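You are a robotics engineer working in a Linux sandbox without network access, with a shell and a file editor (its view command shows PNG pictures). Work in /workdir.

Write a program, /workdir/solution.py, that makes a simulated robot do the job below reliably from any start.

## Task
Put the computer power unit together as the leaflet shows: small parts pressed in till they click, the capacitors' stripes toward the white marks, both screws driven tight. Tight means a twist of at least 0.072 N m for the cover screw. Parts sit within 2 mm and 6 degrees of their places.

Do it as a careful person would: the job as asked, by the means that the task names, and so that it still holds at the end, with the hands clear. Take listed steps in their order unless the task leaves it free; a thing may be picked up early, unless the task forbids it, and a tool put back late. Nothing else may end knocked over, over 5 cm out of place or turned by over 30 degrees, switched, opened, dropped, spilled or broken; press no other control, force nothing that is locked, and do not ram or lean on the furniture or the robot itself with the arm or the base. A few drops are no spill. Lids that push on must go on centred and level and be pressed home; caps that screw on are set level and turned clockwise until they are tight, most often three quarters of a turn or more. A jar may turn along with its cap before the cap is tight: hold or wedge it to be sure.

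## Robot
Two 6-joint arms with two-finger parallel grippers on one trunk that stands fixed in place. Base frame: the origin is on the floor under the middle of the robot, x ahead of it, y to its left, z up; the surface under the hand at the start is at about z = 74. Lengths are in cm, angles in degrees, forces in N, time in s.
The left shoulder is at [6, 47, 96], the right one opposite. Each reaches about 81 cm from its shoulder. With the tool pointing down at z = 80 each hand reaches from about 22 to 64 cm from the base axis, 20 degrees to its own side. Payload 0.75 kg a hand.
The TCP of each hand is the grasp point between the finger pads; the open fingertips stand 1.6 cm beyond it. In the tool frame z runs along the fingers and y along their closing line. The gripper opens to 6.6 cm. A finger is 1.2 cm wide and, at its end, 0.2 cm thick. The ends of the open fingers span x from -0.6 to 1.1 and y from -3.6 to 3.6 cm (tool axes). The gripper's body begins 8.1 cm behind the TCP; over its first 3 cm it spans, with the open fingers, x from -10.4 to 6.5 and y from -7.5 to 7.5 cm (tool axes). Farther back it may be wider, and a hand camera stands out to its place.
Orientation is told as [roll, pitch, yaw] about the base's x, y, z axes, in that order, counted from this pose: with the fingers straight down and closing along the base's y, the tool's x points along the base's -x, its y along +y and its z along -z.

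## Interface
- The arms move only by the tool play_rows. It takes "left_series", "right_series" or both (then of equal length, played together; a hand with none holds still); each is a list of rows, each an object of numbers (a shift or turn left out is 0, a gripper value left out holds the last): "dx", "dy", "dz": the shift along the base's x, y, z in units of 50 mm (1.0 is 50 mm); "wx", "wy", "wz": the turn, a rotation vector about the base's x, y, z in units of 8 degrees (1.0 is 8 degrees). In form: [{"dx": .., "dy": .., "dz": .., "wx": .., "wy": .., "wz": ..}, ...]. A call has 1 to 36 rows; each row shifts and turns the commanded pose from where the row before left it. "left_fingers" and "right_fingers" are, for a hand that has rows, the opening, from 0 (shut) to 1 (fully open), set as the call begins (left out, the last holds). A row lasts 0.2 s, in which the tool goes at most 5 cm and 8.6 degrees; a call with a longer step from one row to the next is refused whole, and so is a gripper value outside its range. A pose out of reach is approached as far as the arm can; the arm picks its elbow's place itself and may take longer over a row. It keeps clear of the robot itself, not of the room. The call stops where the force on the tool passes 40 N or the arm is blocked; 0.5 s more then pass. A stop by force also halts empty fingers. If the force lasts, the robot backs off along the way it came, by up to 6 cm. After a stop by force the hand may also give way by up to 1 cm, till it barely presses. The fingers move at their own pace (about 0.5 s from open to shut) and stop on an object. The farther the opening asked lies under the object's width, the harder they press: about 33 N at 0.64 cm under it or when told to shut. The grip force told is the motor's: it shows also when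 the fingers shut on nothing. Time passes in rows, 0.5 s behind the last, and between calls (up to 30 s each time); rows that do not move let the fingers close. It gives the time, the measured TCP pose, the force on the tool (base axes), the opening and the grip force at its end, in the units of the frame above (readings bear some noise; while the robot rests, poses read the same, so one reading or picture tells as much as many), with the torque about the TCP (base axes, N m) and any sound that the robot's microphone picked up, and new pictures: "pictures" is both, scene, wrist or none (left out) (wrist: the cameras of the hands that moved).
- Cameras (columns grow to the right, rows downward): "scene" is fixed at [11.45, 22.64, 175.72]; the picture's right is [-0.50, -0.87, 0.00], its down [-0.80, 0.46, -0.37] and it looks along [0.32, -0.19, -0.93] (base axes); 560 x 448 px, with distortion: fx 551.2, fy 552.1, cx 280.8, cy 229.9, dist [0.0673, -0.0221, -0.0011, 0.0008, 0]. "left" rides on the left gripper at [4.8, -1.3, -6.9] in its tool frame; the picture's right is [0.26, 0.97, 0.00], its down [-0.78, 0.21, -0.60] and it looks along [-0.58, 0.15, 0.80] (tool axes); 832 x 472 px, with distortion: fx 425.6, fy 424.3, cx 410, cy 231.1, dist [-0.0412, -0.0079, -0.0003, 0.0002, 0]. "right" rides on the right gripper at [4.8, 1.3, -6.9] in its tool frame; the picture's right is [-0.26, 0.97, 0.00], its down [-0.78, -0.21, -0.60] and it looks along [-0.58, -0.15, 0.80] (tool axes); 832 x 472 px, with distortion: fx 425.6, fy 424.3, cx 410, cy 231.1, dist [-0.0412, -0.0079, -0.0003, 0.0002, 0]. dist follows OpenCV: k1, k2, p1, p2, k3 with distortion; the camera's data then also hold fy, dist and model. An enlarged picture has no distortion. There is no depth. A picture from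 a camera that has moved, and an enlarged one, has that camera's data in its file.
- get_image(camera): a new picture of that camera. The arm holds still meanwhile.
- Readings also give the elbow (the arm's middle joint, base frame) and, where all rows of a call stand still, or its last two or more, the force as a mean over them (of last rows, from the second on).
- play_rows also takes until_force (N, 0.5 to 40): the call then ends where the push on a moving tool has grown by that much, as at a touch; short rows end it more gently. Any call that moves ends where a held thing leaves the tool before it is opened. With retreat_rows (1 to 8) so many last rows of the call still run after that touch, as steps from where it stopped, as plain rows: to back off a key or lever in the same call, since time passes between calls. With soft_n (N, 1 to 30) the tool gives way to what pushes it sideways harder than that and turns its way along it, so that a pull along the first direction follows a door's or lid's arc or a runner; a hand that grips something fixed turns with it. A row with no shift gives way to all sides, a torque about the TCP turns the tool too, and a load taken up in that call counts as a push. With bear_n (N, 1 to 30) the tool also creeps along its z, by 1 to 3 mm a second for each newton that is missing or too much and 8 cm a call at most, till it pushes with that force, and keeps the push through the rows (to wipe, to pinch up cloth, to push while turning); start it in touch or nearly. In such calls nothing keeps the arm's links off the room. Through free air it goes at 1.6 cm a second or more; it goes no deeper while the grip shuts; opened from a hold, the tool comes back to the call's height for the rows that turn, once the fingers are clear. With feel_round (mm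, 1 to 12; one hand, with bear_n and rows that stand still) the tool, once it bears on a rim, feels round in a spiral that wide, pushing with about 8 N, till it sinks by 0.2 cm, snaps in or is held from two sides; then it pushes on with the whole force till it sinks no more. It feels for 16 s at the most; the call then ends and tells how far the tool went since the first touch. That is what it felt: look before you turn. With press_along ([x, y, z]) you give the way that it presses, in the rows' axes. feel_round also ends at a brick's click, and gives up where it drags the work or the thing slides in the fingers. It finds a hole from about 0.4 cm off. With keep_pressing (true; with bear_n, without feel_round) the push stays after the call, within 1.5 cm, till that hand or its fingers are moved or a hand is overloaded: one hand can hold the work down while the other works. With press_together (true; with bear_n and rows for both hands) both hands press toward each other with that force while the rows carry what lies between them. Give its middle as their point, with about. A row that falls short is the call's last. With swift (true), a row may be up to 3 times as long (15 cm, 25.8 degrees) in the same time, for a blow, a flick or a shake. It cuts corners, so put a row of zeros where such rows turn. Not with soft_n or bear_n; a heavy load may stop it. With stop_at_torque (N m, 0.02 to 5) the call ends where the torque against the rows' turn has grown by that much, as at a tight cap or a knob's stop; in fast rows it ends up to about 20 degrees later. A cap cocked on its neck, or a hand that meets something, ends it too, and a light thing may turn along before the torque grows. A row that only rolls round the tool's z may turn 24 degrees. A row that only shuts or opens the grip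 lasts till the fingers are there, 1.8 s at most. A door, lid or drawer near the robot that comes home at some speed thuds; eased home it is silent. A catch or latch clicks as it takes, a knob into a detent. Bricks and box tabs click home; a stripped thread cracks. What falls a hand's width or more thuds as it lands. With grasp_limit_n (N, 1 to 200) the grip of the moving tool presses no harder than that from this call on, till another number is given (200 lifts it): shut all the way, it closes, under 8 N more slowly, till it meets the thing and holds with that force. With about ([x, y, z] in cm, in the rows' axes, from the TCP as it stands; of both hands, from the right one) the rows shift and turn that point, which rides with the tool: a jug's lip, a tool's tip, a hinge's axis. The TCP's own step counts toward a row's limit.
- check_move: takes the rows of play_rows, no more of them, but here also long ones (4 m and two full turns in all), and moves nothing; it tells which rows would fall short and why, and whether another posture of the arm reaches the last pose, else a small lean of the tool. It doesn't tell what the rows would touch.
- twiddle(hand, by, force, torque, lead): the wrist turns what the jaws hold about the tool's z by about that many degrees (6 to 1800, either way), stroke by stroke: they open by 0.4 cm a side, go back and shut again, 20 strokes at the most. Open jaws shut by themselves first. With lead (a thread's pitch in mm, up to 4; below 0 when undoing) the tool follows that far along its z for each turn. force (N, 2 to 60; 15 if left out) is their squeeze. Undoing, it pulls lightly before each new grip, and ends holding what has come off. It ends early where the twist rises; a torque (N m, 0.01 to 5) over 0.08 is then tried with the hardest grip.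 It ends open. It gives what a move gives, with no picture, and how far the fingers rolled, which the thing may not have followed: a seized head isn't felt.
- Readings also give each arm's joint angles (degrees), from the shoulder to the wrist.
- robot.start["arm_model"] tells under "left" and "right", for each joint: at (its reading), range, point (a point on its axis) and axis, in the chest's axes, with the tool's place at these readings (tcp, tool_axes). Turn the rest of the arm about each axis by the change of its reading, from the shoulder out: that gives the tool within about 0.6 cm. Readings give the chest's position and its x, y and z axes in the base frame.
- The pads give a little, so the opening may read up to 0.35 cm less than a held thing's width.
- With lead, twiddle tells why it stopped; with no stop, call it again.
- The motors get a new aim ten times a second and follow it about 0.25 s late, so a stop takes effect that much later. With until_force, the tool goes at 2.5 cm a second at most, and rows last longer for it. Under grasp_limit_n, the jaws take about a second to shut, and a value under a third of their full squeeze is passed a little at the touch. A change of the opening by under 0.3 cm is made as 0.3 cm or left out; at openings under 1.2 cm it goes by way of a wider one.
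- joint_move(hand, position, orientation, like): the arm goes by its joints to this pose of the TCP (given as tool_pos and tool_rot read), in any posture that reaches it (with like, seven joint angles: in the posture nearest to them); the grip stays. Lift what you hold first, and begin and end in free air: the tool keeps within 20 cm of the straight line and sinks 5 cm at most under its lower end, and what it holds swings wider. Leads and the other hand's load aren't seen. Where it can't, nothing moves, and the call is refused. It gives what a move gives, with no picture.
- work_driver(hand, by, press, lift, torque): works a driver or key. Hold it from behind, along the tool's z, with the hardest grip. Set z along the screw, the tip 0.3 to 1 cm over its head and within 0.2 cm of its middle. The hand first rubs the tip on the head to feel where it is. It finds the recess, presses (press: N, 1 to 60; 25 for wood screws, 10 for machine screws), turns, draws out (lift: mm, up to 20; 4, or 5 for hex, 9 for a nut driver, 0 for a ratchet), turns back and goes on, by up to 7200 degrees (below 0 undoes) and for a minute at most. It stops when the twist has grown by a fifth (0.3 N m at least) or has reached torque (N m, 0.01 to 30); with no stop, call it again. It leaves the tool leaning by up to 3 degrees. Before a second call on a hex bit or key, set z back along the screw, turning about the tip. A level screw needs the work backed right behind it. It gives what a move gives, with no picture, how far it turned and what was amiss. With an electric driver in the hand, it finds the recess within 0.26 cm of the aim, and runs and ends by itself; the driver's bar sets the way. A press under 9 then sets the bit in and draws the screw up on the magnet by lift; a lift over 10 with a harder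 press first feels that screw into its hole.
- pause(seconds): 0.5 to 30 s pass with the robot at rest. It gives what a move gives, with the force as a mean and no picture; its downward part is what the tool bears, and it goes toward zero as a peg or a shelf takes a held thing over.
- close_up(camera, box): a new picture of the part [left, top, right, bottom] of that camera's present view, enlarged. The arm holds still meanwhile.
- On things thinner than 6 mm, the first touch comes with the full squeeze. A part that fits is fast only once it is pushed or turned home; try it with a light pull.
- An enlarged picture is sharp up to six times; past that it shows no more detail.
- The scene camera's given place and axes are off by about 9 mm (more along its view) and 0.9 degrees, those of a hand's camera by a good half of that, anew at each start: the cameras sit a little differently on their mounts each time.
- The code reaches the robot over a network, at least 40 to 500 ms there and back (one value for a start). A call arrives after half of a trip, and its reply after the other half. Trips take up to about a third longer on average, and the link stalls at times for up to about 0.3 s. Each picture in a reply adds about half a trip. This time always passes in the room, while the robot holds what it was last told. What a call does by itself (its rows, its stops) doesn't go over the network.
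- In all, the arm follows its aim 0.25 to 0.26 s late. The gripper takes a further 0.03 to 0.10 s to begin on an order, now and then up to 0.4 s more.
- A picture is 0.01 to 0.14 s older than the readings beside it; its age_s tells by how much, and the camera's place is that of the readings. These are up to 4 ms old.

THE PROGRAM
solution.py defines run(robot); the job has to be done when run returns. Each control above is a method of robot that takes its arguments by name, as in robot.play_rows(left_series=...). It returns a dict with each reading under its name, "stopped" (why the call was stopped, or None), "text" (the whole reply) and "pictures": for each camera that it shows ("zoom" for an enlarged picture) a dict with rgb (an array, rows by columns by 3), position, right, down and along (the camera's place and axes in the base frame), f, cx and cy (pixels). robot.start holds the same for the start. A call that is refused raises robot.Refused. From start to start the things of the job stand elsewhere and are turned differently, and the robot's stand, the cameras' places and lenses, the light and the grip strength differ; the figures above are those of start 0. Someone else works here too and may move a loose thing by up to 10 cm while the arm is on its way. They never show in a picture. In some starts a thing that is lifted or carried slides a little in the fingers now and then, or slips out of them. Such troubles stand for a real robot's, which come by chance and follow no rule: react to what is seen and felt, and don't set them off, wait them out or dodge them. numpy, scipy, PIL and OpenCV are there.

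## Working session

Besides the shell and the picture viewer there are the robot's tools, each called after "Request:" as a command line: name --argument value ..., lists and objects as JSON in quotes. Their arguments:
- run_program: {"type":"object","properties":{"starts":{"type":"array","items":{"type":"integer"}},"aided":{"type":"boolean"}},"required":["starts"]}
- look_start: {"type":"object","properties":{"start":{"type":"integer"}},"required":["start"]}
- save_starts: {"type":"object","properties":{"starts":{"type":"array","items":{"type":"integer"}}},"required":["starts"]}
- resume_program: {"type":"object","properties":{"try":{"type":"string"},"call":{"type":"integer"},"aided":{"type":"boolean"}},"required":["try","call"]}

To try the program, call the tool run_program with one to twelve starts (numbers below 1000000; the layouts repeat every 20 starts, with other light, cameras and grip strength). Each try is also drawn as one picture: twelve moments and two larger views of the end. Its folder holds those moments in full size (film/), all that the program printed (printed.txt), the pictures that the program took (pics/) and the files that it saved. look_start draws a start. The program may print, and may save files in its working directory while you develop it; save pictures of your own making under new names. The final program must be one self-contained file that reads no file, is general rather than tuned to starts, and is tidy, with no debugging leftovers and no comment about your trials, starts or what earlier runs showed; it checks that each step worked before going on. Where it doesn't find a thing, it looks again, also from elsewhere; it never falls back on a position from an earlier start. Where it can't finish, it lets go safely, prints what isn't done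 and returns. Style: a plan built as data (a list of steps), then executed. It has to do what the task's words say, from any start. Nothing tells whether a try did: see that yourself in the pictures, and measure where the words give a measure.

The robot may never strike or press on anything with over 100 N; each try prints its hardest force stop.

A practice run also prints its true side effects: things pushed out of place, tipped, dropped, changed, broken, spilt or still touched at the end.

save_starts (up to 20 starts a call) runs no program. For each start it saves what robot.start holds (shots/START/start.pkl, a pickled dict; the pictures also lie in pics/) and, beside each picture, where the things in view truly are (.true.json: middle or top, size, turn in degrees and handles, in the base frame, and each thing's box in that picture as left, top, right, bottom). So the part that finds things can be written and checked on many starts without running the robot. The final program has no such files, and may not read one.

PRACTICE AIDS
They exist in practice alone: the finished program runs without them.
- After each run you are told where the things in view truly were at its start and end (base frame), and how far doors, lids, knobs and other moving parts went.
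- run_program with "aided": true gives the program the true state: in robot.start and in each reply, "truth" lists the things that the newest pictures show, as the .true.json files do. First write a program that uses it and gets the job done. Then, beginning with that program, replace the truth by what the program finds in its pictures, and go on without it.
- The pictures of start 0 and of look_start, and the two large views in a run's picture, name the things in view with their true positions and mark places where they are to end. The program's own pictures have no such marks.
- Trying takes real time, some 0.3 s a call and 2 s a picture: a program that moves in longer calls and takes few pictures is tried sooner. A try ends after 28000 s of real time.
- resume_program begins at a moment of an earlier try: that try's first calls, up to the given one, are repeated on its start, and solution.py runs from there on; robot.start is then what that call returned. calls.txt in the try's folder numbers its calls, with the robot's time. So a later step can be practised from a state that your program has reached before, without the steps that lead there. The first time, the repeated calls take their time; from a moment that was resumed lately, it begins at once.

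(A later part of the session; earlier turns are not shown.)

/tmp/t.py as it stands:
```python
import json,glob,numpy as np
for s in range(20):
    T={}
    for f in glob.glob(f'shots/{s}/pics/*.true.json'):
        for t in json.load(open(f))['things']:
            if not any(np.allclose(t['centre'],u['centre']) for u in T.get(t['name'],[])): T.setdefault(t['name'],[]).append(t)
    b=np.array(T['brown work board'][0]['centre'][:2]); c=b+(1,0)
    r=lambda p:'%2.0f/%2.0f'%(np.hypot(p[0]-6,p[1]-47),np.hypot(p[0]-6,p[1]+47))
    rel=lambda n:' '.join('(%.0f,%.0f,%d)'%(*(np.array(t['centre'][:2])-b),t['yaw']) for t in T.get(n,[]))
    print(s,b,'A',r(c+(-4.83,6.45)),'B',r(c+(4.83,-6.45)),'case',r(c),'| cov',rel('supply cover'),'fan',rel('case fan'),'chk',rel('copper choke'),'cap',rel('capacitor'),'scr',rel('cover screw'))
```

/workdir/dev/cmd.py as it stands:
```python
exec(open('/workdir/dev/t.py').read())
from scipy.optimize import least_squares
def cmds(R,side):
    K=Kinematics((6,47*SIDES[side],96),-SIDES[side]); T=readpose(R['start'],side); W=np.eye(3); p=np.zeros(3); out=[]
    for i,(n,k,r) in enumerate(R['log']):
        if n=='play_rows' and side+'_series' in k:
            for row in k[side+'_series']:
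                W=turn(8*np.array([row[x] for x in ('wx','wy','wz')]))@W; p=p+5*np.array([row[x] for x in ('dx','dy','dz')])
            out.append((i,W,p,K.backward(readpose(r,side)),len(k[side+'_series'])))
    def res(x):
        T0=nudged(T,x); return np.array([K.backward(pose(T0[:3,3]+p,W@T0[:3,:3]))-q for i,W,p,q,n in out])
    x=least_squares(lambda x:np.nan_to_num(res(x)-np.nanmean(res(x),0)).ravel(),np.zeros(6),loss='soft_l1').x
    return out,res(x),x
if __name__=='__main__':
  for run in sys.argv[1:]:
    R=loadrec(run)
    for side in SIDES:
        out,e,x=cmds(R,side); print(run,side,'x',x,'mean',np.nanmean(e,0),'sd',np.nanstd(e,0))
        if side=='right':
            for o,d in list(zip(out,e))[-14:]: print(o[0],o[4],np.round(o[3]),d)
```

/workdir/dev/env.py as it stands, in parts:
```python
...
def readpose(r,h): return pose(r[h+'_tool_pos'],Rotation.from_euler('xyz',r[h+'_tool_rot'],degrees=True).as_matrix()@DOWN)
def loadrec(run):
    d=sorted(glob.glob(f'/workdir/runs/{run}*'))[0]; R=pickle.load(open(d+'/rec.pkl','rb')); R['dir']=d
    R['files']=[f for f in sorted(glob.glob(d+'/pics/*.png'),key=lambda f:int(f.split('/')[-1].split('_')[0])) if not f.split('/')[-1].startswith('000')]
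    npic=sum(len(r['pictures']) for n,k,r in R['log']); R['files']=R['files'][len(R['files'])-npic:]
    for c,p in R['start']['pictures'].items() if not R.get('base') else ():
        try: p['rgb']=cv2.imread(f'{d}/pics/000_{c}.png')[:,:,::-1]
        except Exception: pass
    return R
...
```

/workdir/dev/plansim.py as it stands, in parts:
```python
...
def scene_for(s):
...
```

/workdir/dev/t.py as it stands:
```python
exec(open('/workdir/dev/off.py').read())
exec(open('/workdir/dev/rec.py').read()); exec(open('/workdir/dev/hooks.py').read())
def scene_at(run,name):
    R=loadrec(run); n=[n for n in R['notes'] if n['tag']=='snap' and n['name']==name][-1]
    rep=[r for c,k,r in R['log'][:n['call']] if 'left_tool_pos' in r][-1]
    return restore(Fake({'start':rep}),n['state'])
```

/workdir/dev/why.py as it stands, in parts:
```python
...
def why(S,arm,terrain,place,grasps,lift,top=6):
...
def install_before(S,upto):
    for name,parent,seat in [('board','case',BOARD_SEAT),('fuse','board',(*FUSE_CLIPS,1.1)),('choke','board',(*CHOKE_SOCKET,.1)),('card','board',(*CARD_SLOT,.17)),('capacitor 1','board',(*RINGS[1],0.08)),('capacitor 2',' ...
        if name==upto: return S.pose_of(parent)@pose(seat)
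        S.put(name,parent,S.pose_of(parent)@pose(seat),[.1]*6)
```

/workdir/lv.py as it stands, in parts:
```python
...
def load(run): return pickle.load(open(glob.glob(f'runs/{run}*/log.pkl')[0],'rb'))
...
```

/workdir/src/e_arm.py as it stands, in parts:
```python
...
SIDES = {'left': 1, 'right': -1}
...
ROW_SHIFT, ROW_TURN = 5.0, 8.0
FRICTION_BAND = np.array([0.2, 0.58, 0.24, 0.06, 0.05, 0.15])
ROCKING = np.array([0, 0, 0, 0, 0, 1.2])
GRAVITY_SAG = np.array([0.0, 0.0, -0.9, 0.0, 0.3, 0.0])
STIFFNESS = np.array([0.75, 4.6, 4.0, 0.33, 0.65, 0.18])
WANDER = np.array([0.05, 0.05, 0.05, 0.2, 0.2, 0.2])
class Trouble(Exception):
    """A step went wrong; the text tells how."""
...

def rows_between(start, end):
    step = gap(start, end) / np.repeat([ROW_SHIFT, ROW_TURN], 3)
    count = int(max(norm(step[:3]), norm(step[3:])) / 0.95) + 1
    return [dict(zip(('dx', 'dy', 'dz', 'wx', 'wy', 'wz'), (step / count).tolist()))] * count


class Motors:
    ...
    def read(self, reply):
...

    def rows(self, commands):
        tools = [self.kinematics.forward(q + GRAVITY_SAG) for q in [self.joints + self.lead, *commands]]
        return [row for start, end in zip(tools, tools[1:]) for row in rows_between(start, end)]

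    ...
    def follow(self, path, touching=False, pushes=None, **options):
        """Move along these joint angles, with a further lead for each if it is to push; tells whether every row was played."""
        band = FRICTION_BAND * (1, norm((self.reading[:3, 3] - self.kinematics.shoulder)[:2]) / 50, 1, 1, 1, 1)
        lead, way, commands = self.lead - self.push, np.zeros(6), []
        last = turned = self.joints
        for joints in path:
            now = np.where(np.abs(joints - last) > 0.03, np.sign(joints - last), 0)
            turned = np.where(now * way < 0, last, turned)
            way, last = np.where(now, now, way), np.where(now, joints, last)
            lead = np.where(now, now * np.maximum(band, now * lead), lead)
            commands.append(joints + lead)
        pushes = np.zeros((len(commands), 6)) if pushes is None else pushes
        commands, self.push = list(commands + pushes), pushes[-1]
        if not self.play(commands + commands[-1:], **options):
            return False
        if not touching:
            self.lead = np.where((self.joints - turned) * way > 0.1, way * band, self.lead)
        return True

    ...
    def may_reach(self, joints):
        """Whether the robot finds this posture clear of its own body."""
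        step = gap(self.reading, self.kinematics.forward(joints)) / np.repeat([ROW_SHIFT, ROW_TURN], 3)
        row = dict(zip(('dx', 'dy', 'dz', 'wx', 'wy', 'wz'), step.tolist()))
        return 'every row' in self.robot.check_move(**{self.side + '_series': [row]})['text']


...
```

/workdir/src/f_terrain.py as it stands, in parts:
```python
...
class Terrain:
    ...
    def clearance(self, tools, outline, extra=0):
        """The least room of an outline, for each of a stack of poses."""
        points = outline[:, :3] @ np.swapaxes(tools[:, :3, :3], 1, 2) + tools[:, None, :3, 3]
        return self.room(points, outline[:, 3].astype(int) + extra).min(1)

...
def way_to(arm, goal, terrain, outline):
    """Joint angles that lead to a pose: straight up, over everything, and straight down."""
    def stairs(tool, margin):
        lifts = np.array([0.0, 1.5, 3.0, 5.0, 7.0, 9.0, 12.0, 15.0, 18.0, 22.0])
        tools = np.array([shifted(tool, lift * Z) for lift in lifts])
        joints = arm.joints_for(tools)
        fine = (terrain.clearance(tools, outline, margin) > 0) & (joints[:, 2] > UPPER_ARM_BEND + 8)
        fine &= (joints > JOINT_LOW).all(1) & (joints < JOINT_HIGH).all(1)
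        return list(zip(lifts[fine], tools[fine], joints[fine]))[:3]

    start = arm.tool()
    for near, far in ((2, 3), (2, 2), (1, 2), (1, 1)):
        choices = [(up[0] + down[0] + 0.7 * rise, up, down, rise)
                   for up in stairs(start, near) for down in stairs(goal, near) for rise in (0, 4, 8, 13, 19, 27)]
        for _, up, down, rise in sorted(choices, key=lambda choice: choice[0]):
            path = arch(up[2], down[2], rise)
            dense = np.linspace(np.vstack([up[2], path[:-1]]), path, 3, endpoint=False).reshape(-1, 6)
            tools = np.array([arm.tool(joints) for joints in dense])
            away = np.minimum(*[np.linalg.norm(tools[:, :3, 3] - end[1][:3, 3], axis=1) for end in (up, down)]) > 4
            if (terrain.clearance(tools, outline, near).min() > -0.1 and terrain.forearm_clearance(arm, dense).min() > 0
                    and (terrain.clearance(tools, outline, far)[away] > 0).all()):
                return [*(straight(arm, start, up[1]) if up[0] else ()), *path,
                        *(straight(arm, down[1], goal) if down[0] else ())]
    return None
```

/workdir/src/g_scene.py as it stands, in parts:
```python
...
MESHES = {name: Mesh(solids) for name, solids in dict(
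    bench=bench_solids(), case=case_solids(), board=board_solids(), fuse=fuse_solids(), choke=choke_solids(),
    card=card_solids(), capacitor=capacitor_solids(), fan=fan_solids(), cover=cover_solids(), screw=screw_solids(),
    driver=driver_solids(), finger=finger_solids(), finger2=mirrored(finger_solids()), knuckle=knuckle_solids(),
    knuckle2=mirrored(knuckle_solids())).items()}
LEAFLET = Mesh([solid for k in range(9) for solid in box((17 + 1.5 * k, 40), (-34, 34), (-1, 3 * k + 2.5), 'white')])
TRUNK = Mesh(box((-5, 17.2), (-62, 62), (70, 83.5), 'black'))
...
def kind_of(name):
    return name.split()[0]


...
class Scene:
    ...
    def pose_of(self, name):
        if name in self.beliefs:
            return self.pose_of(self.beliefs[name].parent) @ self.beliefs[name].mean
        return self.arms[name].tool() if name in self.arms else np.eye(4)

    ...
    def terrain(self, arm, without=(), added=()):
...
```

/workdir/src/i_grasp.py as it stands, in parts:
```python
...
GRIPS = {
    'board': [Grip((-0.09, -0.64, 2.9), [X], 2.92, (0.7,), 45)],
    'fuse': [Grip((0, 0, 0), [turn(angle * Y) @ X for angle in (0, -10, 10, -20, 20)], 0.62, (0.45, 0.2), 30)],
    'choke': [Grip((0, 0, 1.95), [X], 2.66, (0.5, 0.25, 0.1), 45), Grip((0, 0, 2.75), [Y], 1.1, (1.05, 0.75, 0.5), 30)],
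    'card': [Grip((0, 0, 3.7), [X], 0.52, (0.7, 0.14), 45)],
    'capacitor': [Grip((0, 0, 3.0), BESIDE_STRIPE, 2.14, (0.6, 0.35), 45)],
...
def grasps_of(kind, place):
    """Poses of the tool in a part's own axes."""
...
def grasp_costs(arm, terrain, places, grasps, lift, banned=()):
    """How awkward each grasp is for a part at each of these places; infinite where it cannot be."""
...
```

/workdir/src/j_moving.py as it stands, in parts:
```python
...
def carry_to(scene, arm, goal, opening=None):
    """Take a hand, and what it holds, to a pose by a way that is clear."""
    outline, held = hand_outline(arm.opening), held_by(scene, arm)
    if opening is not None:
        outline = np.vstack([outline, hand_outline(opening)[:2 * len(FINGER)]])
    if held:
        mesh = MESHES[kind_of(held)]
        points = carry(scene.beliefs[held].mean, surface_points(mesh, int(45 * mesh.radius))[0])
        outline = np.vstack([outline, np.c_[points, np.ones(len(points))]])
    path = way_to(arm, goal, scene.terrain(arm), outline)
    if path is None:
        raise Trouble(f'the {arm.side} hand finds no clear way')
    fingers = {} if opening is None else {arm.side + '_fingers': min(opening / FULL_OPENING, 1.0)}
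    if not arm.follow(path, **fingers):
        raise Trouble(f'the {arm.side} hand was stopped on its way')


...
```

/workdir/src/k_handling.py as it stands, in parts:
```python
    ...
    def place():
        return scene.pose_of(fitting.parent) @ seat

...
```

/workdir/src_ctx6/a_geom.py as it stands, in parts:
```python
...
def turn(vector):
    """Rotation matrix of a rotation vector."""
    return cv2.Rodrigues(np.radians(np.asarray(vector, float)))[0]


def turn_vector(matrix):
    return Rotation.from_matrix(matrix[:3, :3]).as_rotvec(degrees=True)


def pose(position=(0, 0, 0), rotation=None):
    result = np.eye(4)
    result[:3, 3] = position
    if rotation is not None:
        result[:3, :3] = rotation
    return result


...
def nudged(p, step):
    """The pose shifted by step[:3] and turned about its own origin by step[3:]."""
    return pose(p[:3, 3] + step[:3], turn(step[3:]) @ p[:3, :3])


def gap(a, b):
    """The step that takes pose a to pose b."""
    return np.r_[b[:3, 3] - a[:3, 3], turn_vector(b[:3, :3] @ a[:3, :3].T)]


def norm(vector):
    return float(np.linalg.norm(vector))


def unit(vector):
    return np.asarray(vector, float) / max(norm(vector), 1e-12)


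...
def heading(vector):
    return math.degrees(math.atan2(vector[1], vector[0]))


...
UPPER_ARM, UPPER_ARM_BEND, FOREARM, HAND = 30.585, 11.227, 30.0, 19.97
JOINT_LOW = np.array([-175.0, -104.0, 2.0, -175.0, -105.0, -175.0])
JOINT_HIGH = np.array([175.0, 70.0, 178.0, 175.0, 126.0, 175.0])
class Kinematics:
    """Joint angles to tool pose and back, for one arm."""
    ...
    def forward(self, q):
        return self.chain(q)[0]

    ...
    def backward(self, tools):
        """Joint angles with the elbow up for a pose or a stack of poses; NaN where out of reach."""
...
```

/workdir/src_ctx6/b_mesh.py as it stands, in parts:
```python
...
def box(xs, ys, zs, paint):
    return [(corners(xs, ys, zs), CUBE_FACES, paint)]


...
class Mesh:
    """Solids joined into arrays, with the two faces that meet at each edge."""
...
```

```bash
cd /workdir && export OMP_NUM_THREADS=1 OPENBLAS_NUM_THREADS=1 && cat > dev/sag.py <<'EOF'
exec(open('/workdir/dev/cmd.py').read().split("if __name__")[0])
D=[]
for run in sys.argv[1:]:
  R=loadrec(run)
  for side in SIDES:
    K=Kinematics((6,47*SIDES[side],96),-SIDES[side]); out,e,x=cmds(R,side); T=readpose(R['start'],side)
    p=np.zeros(3);W=np.eye(3);T0=nudged(T,x); last=K.backward(T0); way=np.zeros(6); amt=np.zeros(6); prev=None; band=np.zeros(6)
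    for i,(nm,k,r) in enumerate(R['log']):
        if nm=='play_rows' and side+'_series' in k:
            w=np.eye(3); dp=np.zeros(3)
            for row in k[side+'_series']:
                t=turn(8*np.array([row[x] for x in ('wx','wy','wz')])); s=5*np.array([row[x] for x in ('dx','dy','dz')])
                W=t@W; p=p+s; w=t@w; dp=dp+s
                q=K.backward(pose(T0[:3,3]+p,W@T0[:3,:3])); d=np.nan_to_num(q-last); last=q
                band=np.clip(band+d/FRICTION_BAND,-1,1)
            q1=K.backward(readpose(r,side))
            if prev is not None and (norm(dp)>6 or norm(turn_vector(w))>20) and np.isfinite(last).all(): D.append((K,prev[0],prev[1],w,dp,q1,band.copy()))
            prev=q1,band.copy()
def off(K,q,b,x):
    up=math.sin(math.radians(q[1]+UPPER_ARM_BEND)); lo=math.sin(math.radians(q[1]+q[2])); r=norm((K.forward(q)[:3,3]-K.shoulder)[:2])/50
    return np.array([0,x[0]+x[3]*r,x[1]+x[4]*r,0,x[2],0])+b*FRICTION_BAND*(1,r,1,1,1,1)*x[5:11]
def res(x):
    out=[]
    for K,q0,b0,w,dp,q1,b1 in D:
        C=K.forward(q0+off(K,q0,b0,x)); C=pose(C[:3,3]+dp,w@C[:3,:3])
        out.append(gap(C,K.forward(q1+off(K,q1,b1,x)))*(1,1,1,.35,.35,.35))
    return np.array(out)
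x0=np.r_[0,-.9,.3,0,0,np.ones(6)]; print(len(D),'now',np.sqrt((res(x0)**2).mean(0)),np.abs(res(x0)).max(0))
for free in ([0,1,2],[1,2,3],[0,1,2,3,4],[1,2,3,5,6,7,8,9,10],list(range(11))):
    def full(y): x=x0.copy(); x[free]=y; return x
    x=full(least_squares(lambda y:res(full(y)).ravel(),x0[free]).x); print(x,np.sqrt((res(x)**2).mean(0)),np.abs(res(x)).max(0))
EOF
python3 dev/sag.py 036_start16 036_start0
```

```text
134 now [0.2  0.21 0.54 0.22 0.23 0.12] [0.52 0.66 1.57 0.8  0.88 0.39]
[-1.65  0.27 -0.23  0.    0.    1.    1.    1.    1.    1.    1.  ] [0.19 0.19 0.27 0.14 0.17 0.12] [0.62 0.58 1.03 0.38 0.63 0.36]
[ 0.   -0.16 -0.14 -1.41  0.    1.    1.    1.    1.    1.    1.  ] [0.17 0.16 0.27 0.11 0.12 0.11] [0.45 0.5  0.82 0.34 0.34 0.34]
[-0.36  0.26 -0.14 -0.94 -0.55  1.    1.    1.    1.    1.    1.  ] [0.17 0.15 0.26 0.11 0.12 0.11] [0.48 0.47 0.77 0.34 0.34 0.34]
[ 0.   -0.21 -0.03 -1.38  0.    1.61  1.31  1.82  2.02  1.89  1.64] [0.12 0.12 0.14 0.09 0.08 0.09] [0.33 0.36 0.49 0.29 0.22 0.26]
[-0.11 -0.15 -0.04 -1.3  -0.02  1.62  1.31  1.81  2.02  1.86  1.64] [0.13 0.12 0.14 0.09 0.08 0.09] [0.35 0.36 0.49 0.29 0.21 0.26]
```

```bash
cd /workdir && grep -rhoi "(row [0-9]*: [^;)]*" runs/*/printed.txt runs/*/calls.txt 2>/dev/null | sed 's/[0-9]\+/#/g' | sort | uniq -c | sort -rn | head -12; grep -rh "would meet\|body" runs/0[01]*/printed.txt | cut -c1-260 | head -8
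```

```text
      1 (row #: the arm would meet the robot's body
      1 (row #: the arm is stretched
left hand out of reach, approached as far as the arm can: row 4 (row 4: the arm would meet the robot's body; short by 0.9 cm and 4.0 degrees)
```

```bash
cd /workdir && export OMP_NUM_THREADS=1 OPENBLAS_NUM_THREADS=1 && python3 - <<'EOF'
import re
def sub(f,a,b,n=1):
    s=open(f).read(); assert s.count(a)>=1,(f,a); open(f,'w').write(s.replace(a,b) if n==0 else s.replace(a,b,n))
f='src/e_arm.py'
sub(f,"GRAVITY_SAG = np.array([0.0, 0.0, -0.9, 0.0, 0.3, 0.0])\n","GRAVITY_SAG = np.array([0.0, -1.4, -0.2, 0.0, 0.0, 0.0])\n")
sub(f,"""    def rows(self, commands):
        tools = [self.kinematics.forward(q + GRAVITY_SAG) for q in [self.joints + self.lead, *commands]]
""","""    def leverage(self, joints):
        \"\"\"How much each joint is loaded, against a hand that is 50 cm out.\"\"\"
        return np.array([1, norm((self.kinematics.forward(joints)[:3, 3] - self.kinematics.shoulder)[:2]) / 50, 1, 1, 1, 1])

    def rows(self, commands):
        tools = [self.kinematics.forward(q + GRAVITY_SAG * self.leverage(q)) for q in [self.joints + self.lead, *commands]]
""")
sub(f,"band = FRICTION_BAND * (1, norm((self.reading[:3, 3] - self.kinematics.shoulder)[:2]) / 50, 1, 1, 1, 1)","band = FRICTION_BAND * self.leverage(path[-1])")
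sub(f,"""        step = gap(self.reading, self.kinematics.forward(joints)) / np.repeat([ROW_SHIFT, ROW_TURN], 3)
        row = dict(zip(('dx', 'dy', 'dz', 'wx', 'wy', 'wz'), step.tolist()))
        return 'every row' in self.robot.check_move(**{self.side + '_series': [row]})['text']
""","""        tools = [self.kinematics.forward(q) for q in np.linspace(self.joints, joints, 8)]
        rows = [as_row(gap(start, end)) for start, end in zip(tools, tools[1:])]
        return "robot's body" not in self.robot.check_move(**{self.side + '_series': rows})['text']
""")
sub(f,"""def rows_between(start, end):
    step = gap(start, end) / np.repeat([ROW_SHIFT, ROW_TURN], 3)
    count = int(max(norm(step[:3]), norm(step[3:])) / 0.95) + 1
    return [dict(zip(('dx', 'dy', 'dz', 'wx', 'wy', 'wz'), (step / count).tolist()))] * count
""","""def as_row(step):
    return dict(zip(('dx', 'dy', 'dz', 'wx', 'wy', 'wz'), (step / np.repeat([ROW_SHIFT, ROW_TURN], 3)).tolist()))


def rows_between(start, end):
    step = gap(start, end)
    count = int(max(norm(step[:3]) / ROW_SHIFT, norm(step[3:]) / ROW_TURN) / 0.95) + 1
    return [as_row(step / count)] * count
""")
f='src/f_terrain.py'
sub(f,"""        fine = (terrain.clearance(tools, outline, margin) > 0) & (joints[:, 2] > UPPER_ARM_BEND + 8)
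        fine &= (joints > JOINT_LOW).all(1) & (joints < JOINT_HIGH).all(1)
        return""","""        fine = (joints[:, 2] > UPPER_ARM_BEND + 12) & (joints > JOINT_LOW).all(1) & (joints < JOINT_HIGH).all(1)
        fine = (fine | (lifts == 0)) & np.isfinite(joints).all(1) & (terrain.clearance(tools, outline, margin) > 0)
        return""")
sub(f,"((2, 3), (2, 2), (1, 2), (1, 1))","((2, 3), (2, 2), (1, 2), (1, 1), (0, 1), (0, 0))")
f='src/j_moving.py'
sub(f,"""    if not arm.follow(path, **fingers):
        raise Trouble(f'the {arm.side} hand was stopped on its way')
""","""    stretching = np.flatnonzero(np.diff([joints[2] < 50 for joints in path], prepend=arm.joints[2] < 50))
    for leg in np.split(path, stretching[:1]):
        if len(leg) and not arm.follow(list(leg), **fingers):
            raise Trouble(f'the {arm.side} hand was stopped on its way')
""")
EOF
cat > /tmp/a.py <<'EOF'
exec(open('/workdir/dev/why.py').read())
import json
for s in range(20):
    T={}
    for c in ('scene','left','right'):
        for t in json.load(open(f'shots/{s}/pics/000_{c}.true.json'))['things']: T[t['name']]=t
    W=np.array([*T['brown work board']['centre'][:2],75.2]); L=T.get('power unit leaflet')
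    np.random.seed(s); S,W=scene_for(s)
    strip=[(n,S.pose_of(n)@np.r_[MESHES[kind_of(n)].middle,1],S.pose_of(n)[:3,2]) for n in S.beliefs]
    print(s,W[:2],L and (np.array(L['centre'])-W,L['yaw'],L['size']),[(n[:3],np.round(p[:2],1).tolist(),round(heading(a))) for n,p,a in strip if abs(p[1])<13 and kind_of(n) in('screw','capacitor','choke')])
EOF
python3 /tmp/a.py
```

```text
0 [42.5  5.5] (array([29.6, -1.8, 12.1]), -86.0, [42.0, 19.3, 26.5]) [('cap', [-10.0, -8.7], -14), ('scr', [-4.8, -9.6], -167)]
1 [32.5 10.5] (array([31.1, -3.5, 12.1]), -91.0, [42.0, 19.3, 26.5]) [('scr', [14.5, 5.7], 162)]
2 [37.5  0.5] None [('cap', [13.4, -0.7], -97), ('cap', [-12.6, 12.0], 74), ('scr', [13.0, 4.9], -16)]
3 [42.5  0.5] (array([28.5, -3.9, 12.1]), -86.0, [42.0, 19.3, 26.5]) [('cap', [-9.9, -10.1], -88)]
4 [42.5  5.5] (array([30.8, -6.4, 12.1]), -91.0, [42.0, 19.3, 26.5]) [('cap', [13.1, -3.1], 86), ('cho', [-12.4, 12.3], -26), ('scr', [-13.3, -1.0], -109)]
5 [47.5  0.5] (array([30.1,  6.8, 12.1]), -86.0, [42.0, 19.3, 26.5]) [('cap', [-11.8, 1.0], 36), ('cho', [-9.4, 5.6], 134), ('scr', [-11.8, 9.6], -113), ('scr', [-4.5, -11.4], -112)]
6 [37.5  0.5] (array([27.4, -9.8, 12.1]), -91.0, [42.0, 19.3, 26.5]) [('cap', [6.1, 10.0], 162), ('cap', [13.1, -2.7], 45), ('scr', [-7.8, 10.0], -167)]
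7 [37.5  0.5] (array([29.9, -0.9, 12.1]), -93.0, [42.0, 19.3, 26.5]) [('cap', [13.3, 0.3], -142), ('cap', [-11.0, -8.5], -141)]
8 [47.5  0.5] None [('cap', [-9.5, -6.5], 30), ('cho', [-13.4, -1.8], 130), ('scr', [-10.2, -3.2], -36), ('scr', [-7.2, 11.0], 32)]
9 [47.5  0.5] (array([29.9,  8. , 12.1]), -87.0, [42.0, 19.3, 26.5]) [('scr', [-12.7, -4.3], -161)]
10 [42.5  5.5] (array([29.8, -2.3, 12.1]), -91.0, [42.0, 19.3, 26.5]) [('cap', [-9.1, -10.0], -38), ('cap', [12.7, -6.1], 51), ('scr', [-10.5, 5.2], -65)]
11 [37.5 10.5] (array([29.6,  2.8, 12.1]), -85.0, [42.0, 19.3, 26.5]) [('scr', [-8.3, 6.1], -120)]
12 [47.5  0.5] (array([ 28.5, -11.5,  12.1]), -85.0, [42.0, 19.3, 26.5]) [('cap', [-12.0, 0.5], 103), ('cho', [-9.5, 6.0], 85)]
13 [37.5  0.5] (array([31.1,  0.8, 12.1]), -96.0, [42.0, 19.3, 26.5]) [('cap', [-11.7, 2.4], 175), ('scr', [-11.1, -3.3], 168)]
14 [32.5  5.5] (array([28.7,  0.9, 12.1]), -86.0, [42.0, 19.3, 26.5]) [('cap', [-9.3, 6.1], -136), ('cap', [-9.8, 1.3], 49), ('scr', [11.5, -0.7], -98), ('scr', [-11.2, -7.0], 22)]
15 [42.5  0.5] None [('cap', [11.1, 1.0], -117)]
16 [37.5  5.5] (array([30.5,  1.9, 12.1]), -86.0, [42.0, 19.3, 26.5]) [('scr', [-9.6, -8.5], 17)]
17 [47.5  0.5] None [('cap', [12.7, 7.7], 125)]
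18 [47.5  0.5] (array([ 28.2, -11.3,  12.1]), -94.0, [42.0, 19.3, 26.5]) [('cap', [-11.6, -2.0], 72), ('cap', [-7.1, 10.7], -152), ('scr', [-4.4, -12.0], 157)]
19 [42.5  0.5] (array([27.8,  6.5, 12.1]), -89.0, [42.0, 19.3, 26.5]) [('cho', [-11.8, 7.8], -127), ('scr', [-0.9, 10.4], -123)]
```

```bash
cd /workdir && export OMP_NUM_THREADS=1 OPENBLAS_NUM_THREADS=1 && cat > /tmp/a.py <<'EOF'
exec(open('/workdir/dev/why.py').read())
for s,name in ((2,'capacitor 1'),(2,'screw 2'),(4,'capacitor 2'),(1,'screw 2'),(17,'capacitor 1')):
    np.random.seed(s); S,W=scene_for(s)
    name=[n for n in S.beliefs if kind_of(n)==kind_of(name) and S.pose_of(n)[0,3]>9 and abs(S.pose_of(n)[1,3])<13][0]
    install_before(S,'capacitor 1' if name[0]=='c' else 'x'); P=S.pose_of(name); print(s,W,name,P[:3,3])
    for a in S.arms.values(): why(S,a,S.terrain(a),P,grasps_of(kind_of(name),P),3.0,3)
EOF
python3 /tmp/a.py | cut -c1-190; cp runs/036_start16/film.png v/a.png
```

```text
2 [37.5  0.5 75.2] capacitor 1 [13.65  1.3   1.11]
   l lean 23 z( 0.38 -0.05) cam   -7 w4.0 strain 0.9 0.6 room -1.35 at tool[-3.1 -7.5 -7.2  3. ] world[7.99 7.52 7.6 ] fore 7.7
   l lean 23 z( 0.38 -0.05) cam   -7 w4.0 strain 1.0 0.7 room -1.58 at tool[-3.1 -7.5 -7.2  3. ] world[8.08 7.51 7.37] fore 7.4
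   l lean 30 z( 0.50 -0.06) cam  173 w4.0 strain 0.4 0.2 room -2.15 at tool[ 3.1 -7.5 -7.2  3. ] world[ 6.01 -7.35  6.8 ] fore 6.9
   r lean 23 z( 0.05  0.38) cam   83 w2.2 strain 0.3 0.1 room -1.52 at tool[-3.1  7.5 -7.2  3. ] world[19.95 -8.92  7.62] fore 7.1
   r lean 23 z( 0.05  0.38) cam  -97 w2.2 strain 0.4 0.2 room -1.92 at tool[-3.1 -7.5 -7.2  3. ] world[20.71 -2.68 10.22] fore 6.9
   r lean 23 z( 0.05  0.38) cam  -97 w2.2 strain 0.4 0.2 room -2.15 at tool[-3.1 -7.5 -7.2  3. ] world[20.72 -2.59  9.99] fore 6.7
2 [37.5  0.5 75.2] screw 2 [12.26  5.11  0.23]
   l lean  7 z( 0.13 -0.04) cam  -16 w0.9 strain 0.8 0.6 room -0.52 at tool[-3.1  3.  -7.2  3. ] world[8.66 3.02 8.58] fore 7.6
   l lean  7 z( 0.13 -0.04) cam  -16 w0.9 strain 0.8 0.6 room -0.62 at tool[-3.1  3.  -7.2  3. ] world[8.67 3.02 8.48] fore 7.5
   l lean  7 z( 0.13 -0.04) cam  -16 w0.9 strain 0.6 0.4 room -1.64 at tool[-2.8   3.99 -5.75  2.  ] world[8.57 2.02 7.14] fore 7.5
   r lean  0 z(-0.00 -0.00) cam  -16 w0.9 strain inf inf room -0.38 at tool[ 6.5 -2.6 -6.9  3. ] world[19.91  5.62  8.76] fore nan
   r lean  0 z(-0.00 -0.00) cam  -16 w0.9 strain inf inf room -0.38 at tool[ 6.5 -2.6 -6.9  3. ] world[20.2   5.54  8.76] fore nan
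   r lean  0 z(-0.00 -0.00) cam  -16 w0.9 strain inf inf room -0.38 at tool[ 6.5 -2.6 -6.9  3. ] world[20.49  5.46  8.76] fore nan
4 [42.5  5.5 75.2] capacitor 2 [12.96 -5.11  1.11]
   l lean  0 z(-0.00 -0.00) cam   -4 w4.0 strain inf inf room 0.10 at tool[ 6.5 -2.6 -6.9  3. ] world[19.47 -0.94  9.25] fore nan
   l lean  8 z( 0.13 -0.01) cam   -4 w4.0 strain inf inf room 0.08 at tool[-3.1  4.5 -7.2  3. ] world[ 8.32 -7.28  9.03] fore nan
   l lean  0 z(-0.00 -0.00) cam   -4 w4.0 strain inf inf room -0.15 at tool[ 6.5 -2.6 -6.9  3. ] world[19.47 -0.94  9.  ] fore nan
   r lean  0 z(-0.00 -0.00) cam   -4 w4.0 strain inf inf room 0.10 at tool[ 6.5 -2.6 -6.9  3. ] world[19.47 -0.94  9.25] fore nan
   r lean  8 z( 0.13 -0.01) cam   -4 w4.0 strain inf inf room 0.08 at tool[-3.1  4.5 -7.2  3. ] world[ 8.32 -7.28  9.03] fore nan
   r lean  0 z(-0.00 -0.00) cam   -4 w4.0 strain inf inf room -0.15 at tool[ 6.5 -2.6 -6.9  3. ] world[19.47 -0.94  9.  ] fore nan
1 [32.5 10.5 75.2] screw 2 [15.23  5.46  0.23]
   l lean  0 z(-0.00  0.00) cam  -18 w0.9 strain 0.0 0.0 room -0.38 at tool[ 6.5 -2.6 -6.9  3. ] world[20.4   6.52  8.76] fore 10.1
   l lean  0 z(-0.00  0.00) cam  -18 w0.9 strain 0.0 0.0 room -0.48 at tool[ 6.5 -2.6 -6.9  3. ] world[20.4   6.52  8.66] fore 10.0
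   l lean  8 z( 0.12 -0.04) cam  -18 w0.9 strain 0.0 0.0 room -0.52 at tool[-3.1  4.5 -7.2  3. ] world[8.6  2.88 8.58] fore 7.6
   r lean  0 z(-0.00  0.00) cam  -18 w0.9 strain inf inf room -0.38 at tool[ 6.5 -2.6 -6.9  3. ] world[20.4   6.52  8.76] fore nan
   r lean  0 z(-0.00  0.00) cam  -18 w0.9 strain inf inf room -0.48 at tool[ 6.5 -2.6 -6.9  3. ] world[20.4   6.52  8.66] fore nan
   r lean  8 z( 0.12 -0.04) cam  -18 w0.9 strain inf inf room -0.52 at tool[-3.1  4.5 -7.2  3. ] world[8.6  2.88 8.58] fore nan
17 [47.5  0.5 75.2] capacitor 1 [13.86  6.05  1.11]
   l lean 47 z( 0.26 -0.68) cam  140 w2.1 strain 0.2 0.1 room 0.01 at tool[ 6.5  2.6 -6.9  3. ] world[ 8.66 18.46  1.77] fore 9.1
   l lean 47 z( 0.26 -0.68) cam  -40 w2.1 strain 0.2 0.1 room -0.26 at tool[-10.15   0.7   -9.51   3.  ] world[ 3.02 20.44  1.5 ] fore 8.7
   l lean 52 z( 0.46 -0.65) cam  125 w2.1 strain 0.6 0.6 room -0.61 at tool[ 6.5 -2.6 -6.9  3. ] world[ 4.13 15.4   1.15] fore 7.5
   r lean  0 z( 0.00  0.00) cam   35 w4.0 strain inf inf room 0.10 at tool[ 6.5  2.6 -6.9  3. ] world[19.27  9.13  9.25] fore nan
   r lean 47 z( 0.26 -0.68) cam  140 w2.1 strain inf inf room 0.01 at tool[ 6.5  2.6 -6.9  3. ] world[ 8.66 18.46  1.77] fore nan
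   r lean  0 z( 0.00  0.00) cam   35 w4.0 strain inf inf room -0.15 at tool[ 6.5  2.6 -6.9  3. ] world[19.27  9.13  9.  ] fore nan
```

View /workdir/runs/036_start16/film.png

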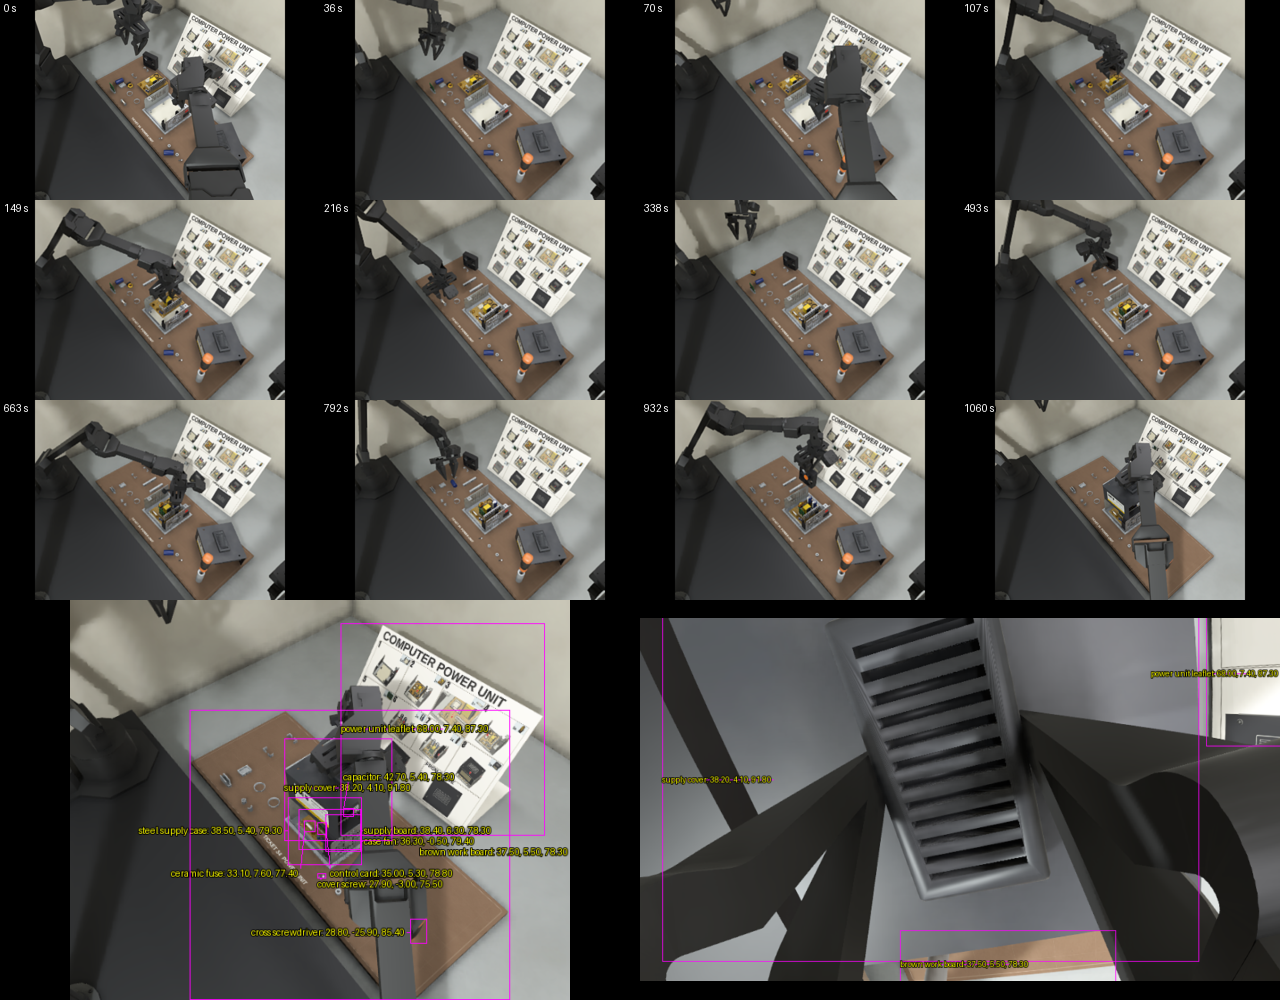

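```bash
cd /workdir && export OMP_NUM_THREADS=1 OPENBLAS_NUM_THREADS=1 && python3 - <<'EOF'
s=open('src/g_scene.py').read()
s=s.replace("LEAFLET = Mesh([solid for k in range(9) for solid in box((17 + 1.5 * k, 40), (-34, 34), (-1, 3 * k + 2.5), 'white')])","LEAFLET = Mesh([solid for k in range(26) for solid in box((17 + 0.5 * k, 40), (-34, 34), (-1.2, k), 'white')])")
open('src/g_scene.py','w').write(s)
EOF
cat > /tmp/a.py <<'EOF'
exec(open('/workdir/dev/why.py').read())
def rough(kind,place,yaw,roll,along):
    g=GRIPS[kind][0]; mesh=MESHES[kind]; up=place[2,:3]
    axis=unit(Z-up*up[2]) if along else unit(np.cross(up,Z)); out=[]
    for y in {yaw,-yaw}:
      for r in {roll,-roll}:
        a=turn(y*up)@turn(r*np.cross(axis,up))@axis
        for p in ([mesh.middle] if along else [g.point] if kind=='screw' else [g.point,(0,0,2),(0,0,1)]):
            out.append(g._replace(point=p,axes=[a],width=np.ptp(mesh.points@axis)+2*abs(math.sin(math.radians(y)))*(1 if kind!='screw' else .3),lean=60,up=up,depths=(.35,.1) if kind!='screw' else (.2,),slides=(0,)))
    return out
old=grips_on
for s in (1,2,4,6,7,10,14,15,17):
  np.random.seed(s); S,W=scene_for(s)
  for name in [n for n in S.beliefs if kind_of(n) in('screw','capacitor') and S.pose_of(n)[0,3]>9 and abs(S.pose_of(n)[1,3])<13]:
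   for late in (0,1):
    np.random.seed(s); S,W=scene_for(s)
    if late: install_before(S,'capacitor 1' if name[0]=='c' else 'x')
    P=S.pose_of(name); T=[S.terrain(a) for a in S.arms.values()]; line='%2d %s late%d '%(s,name[:3],late)
    for along in (0,1):
      for yaw in (0,15,30):
        for roll in (0,10,20):
            grips_on=lambda k,p:rough(k,p,yaw,roll,along)
            G=grasps_of(kind_of(name),P); c=min(grasp_costs(a,t,P[None],G,3.0).min() for a,t in zip(S.arms.values(),T))
            line+='%4.1f'%c if c<9.9 else '   -'
        line+=' |'
      line+='|'
    print(line,flush=True)
EOF
python3 /tmp/a.py
```

```text
 1 scr late0  0.3 1.5   - | 0.3 1.8   - | 1.3   -   - ||   -   -   - |   -   -   - |   -   -   - ||
 1 scr late1  5.3   -   - | 1.3 5.5   - | 1.3   -   - ||   -   -   - |   -   -   - |   -   -   - ||
 2 cap late0    - 2.1 2.3 | 1.9 0.7 1.4 | 0.5 0.8 3.0 ||   - 2.2   - | 6.2 2.3   - | 2.6 2.8   - ||
 2 cap late1    - 2.1 2.3 | 1.9 0.7 1.4 | 0.5 0.8 3.4 ||   - 2.2   - | 6.2 2.3   - | 2.6 2.8   - ||
 2 scr late0  0.8   -   - | 0.7 2.1   - |   -   -   - ||   -   -   - | 6.0   -   - |   -   -   - ||
 2 scr late1    -   -   - |   - 2.1   - |   -   -   - ||   -   -   - |   -   -   - |   -   -   - ||
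 4 cap late0    - 2.2 2.4 | 6.1 1.9 1.6 | 1.9 1.9 2.9 ||   -   -   - |   -   -   - |   - 2.2   - ||
 4 cap late1    - 2.2 2.4 | 2.1 1.9 2.6 | 1.9 1.9 2.9 ||   -   -   - |   -   -   - |   - 2.2   - ||
 6 cap late0    -   - 3.1 | 1.5 2.1 1.8 | 2.3 2.8 1.5 || 5.9 2.2   - | 2.1 1.9   - | 2.3 1.9   - ||
 6 cap late1    -   - 3.1 | 1.5 2.1 2.8 | 2.3 2.8 2.4 || 5.9 2.2   - | 2.1 1.9   - | 1.9 1.9   - ||
 7 cap late0  2.1 6.1   - | 2.4 2.6 3.0 | 1.2 1.3 2.4 || 2.3 1.8   - | 0.5 0.7   - | 1.8 0.7   - ||
 7 cap late1  2.1 6.1   - | 2.4 2.6 3.0 | 1.2 1.3 2.4 || 2.3 1.8   - | 0.5 0.7   - | 1.8 0.7   - ||
10 cap late0    -   -   - |   -   -   - |   -   - 2.9 ||   -   -   - |   -   -   - |   - 3.6   - ||
10 cap late1    -   -   - |   -   -   - |   -   - 2.9 ||   -   -   - |   -   -   - |   - 7.6   - ||
14 scr late0  0.3 0.5   - | 0.3 0.5   - | 0.4   -   - || 1.3   -   - | 1.3   -   - | 1.3   -   - ||
14 scr late1    -   -   - |   -   -   - |   -   -   - || 5.9   -   - | 5.6   -   - |   -   -   - ||
15 cap late0    -   -   - |   -   -   - |   - 6.7 2.6 ||   -   -   - |   -   -   - | 5.7 6.3   - ||
15 cap late1    -   -   - |   -   -   - |   - 6.7 2.6 ||   -   -   - |   -   -   - | 5.7 6.3   - ||
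17 cap late0    - 2.3   - | 6.1   - 2.9 |   -   -   - ||   -   -   - |   -   -   - |   -   -   - ||
17 cap late1  7.2 2.2 9.4 | 1.3 1.9 2.3 | 2.8 1.1 6.5 ||   -   -   - |   -   -   - |   -   -   - ||
```

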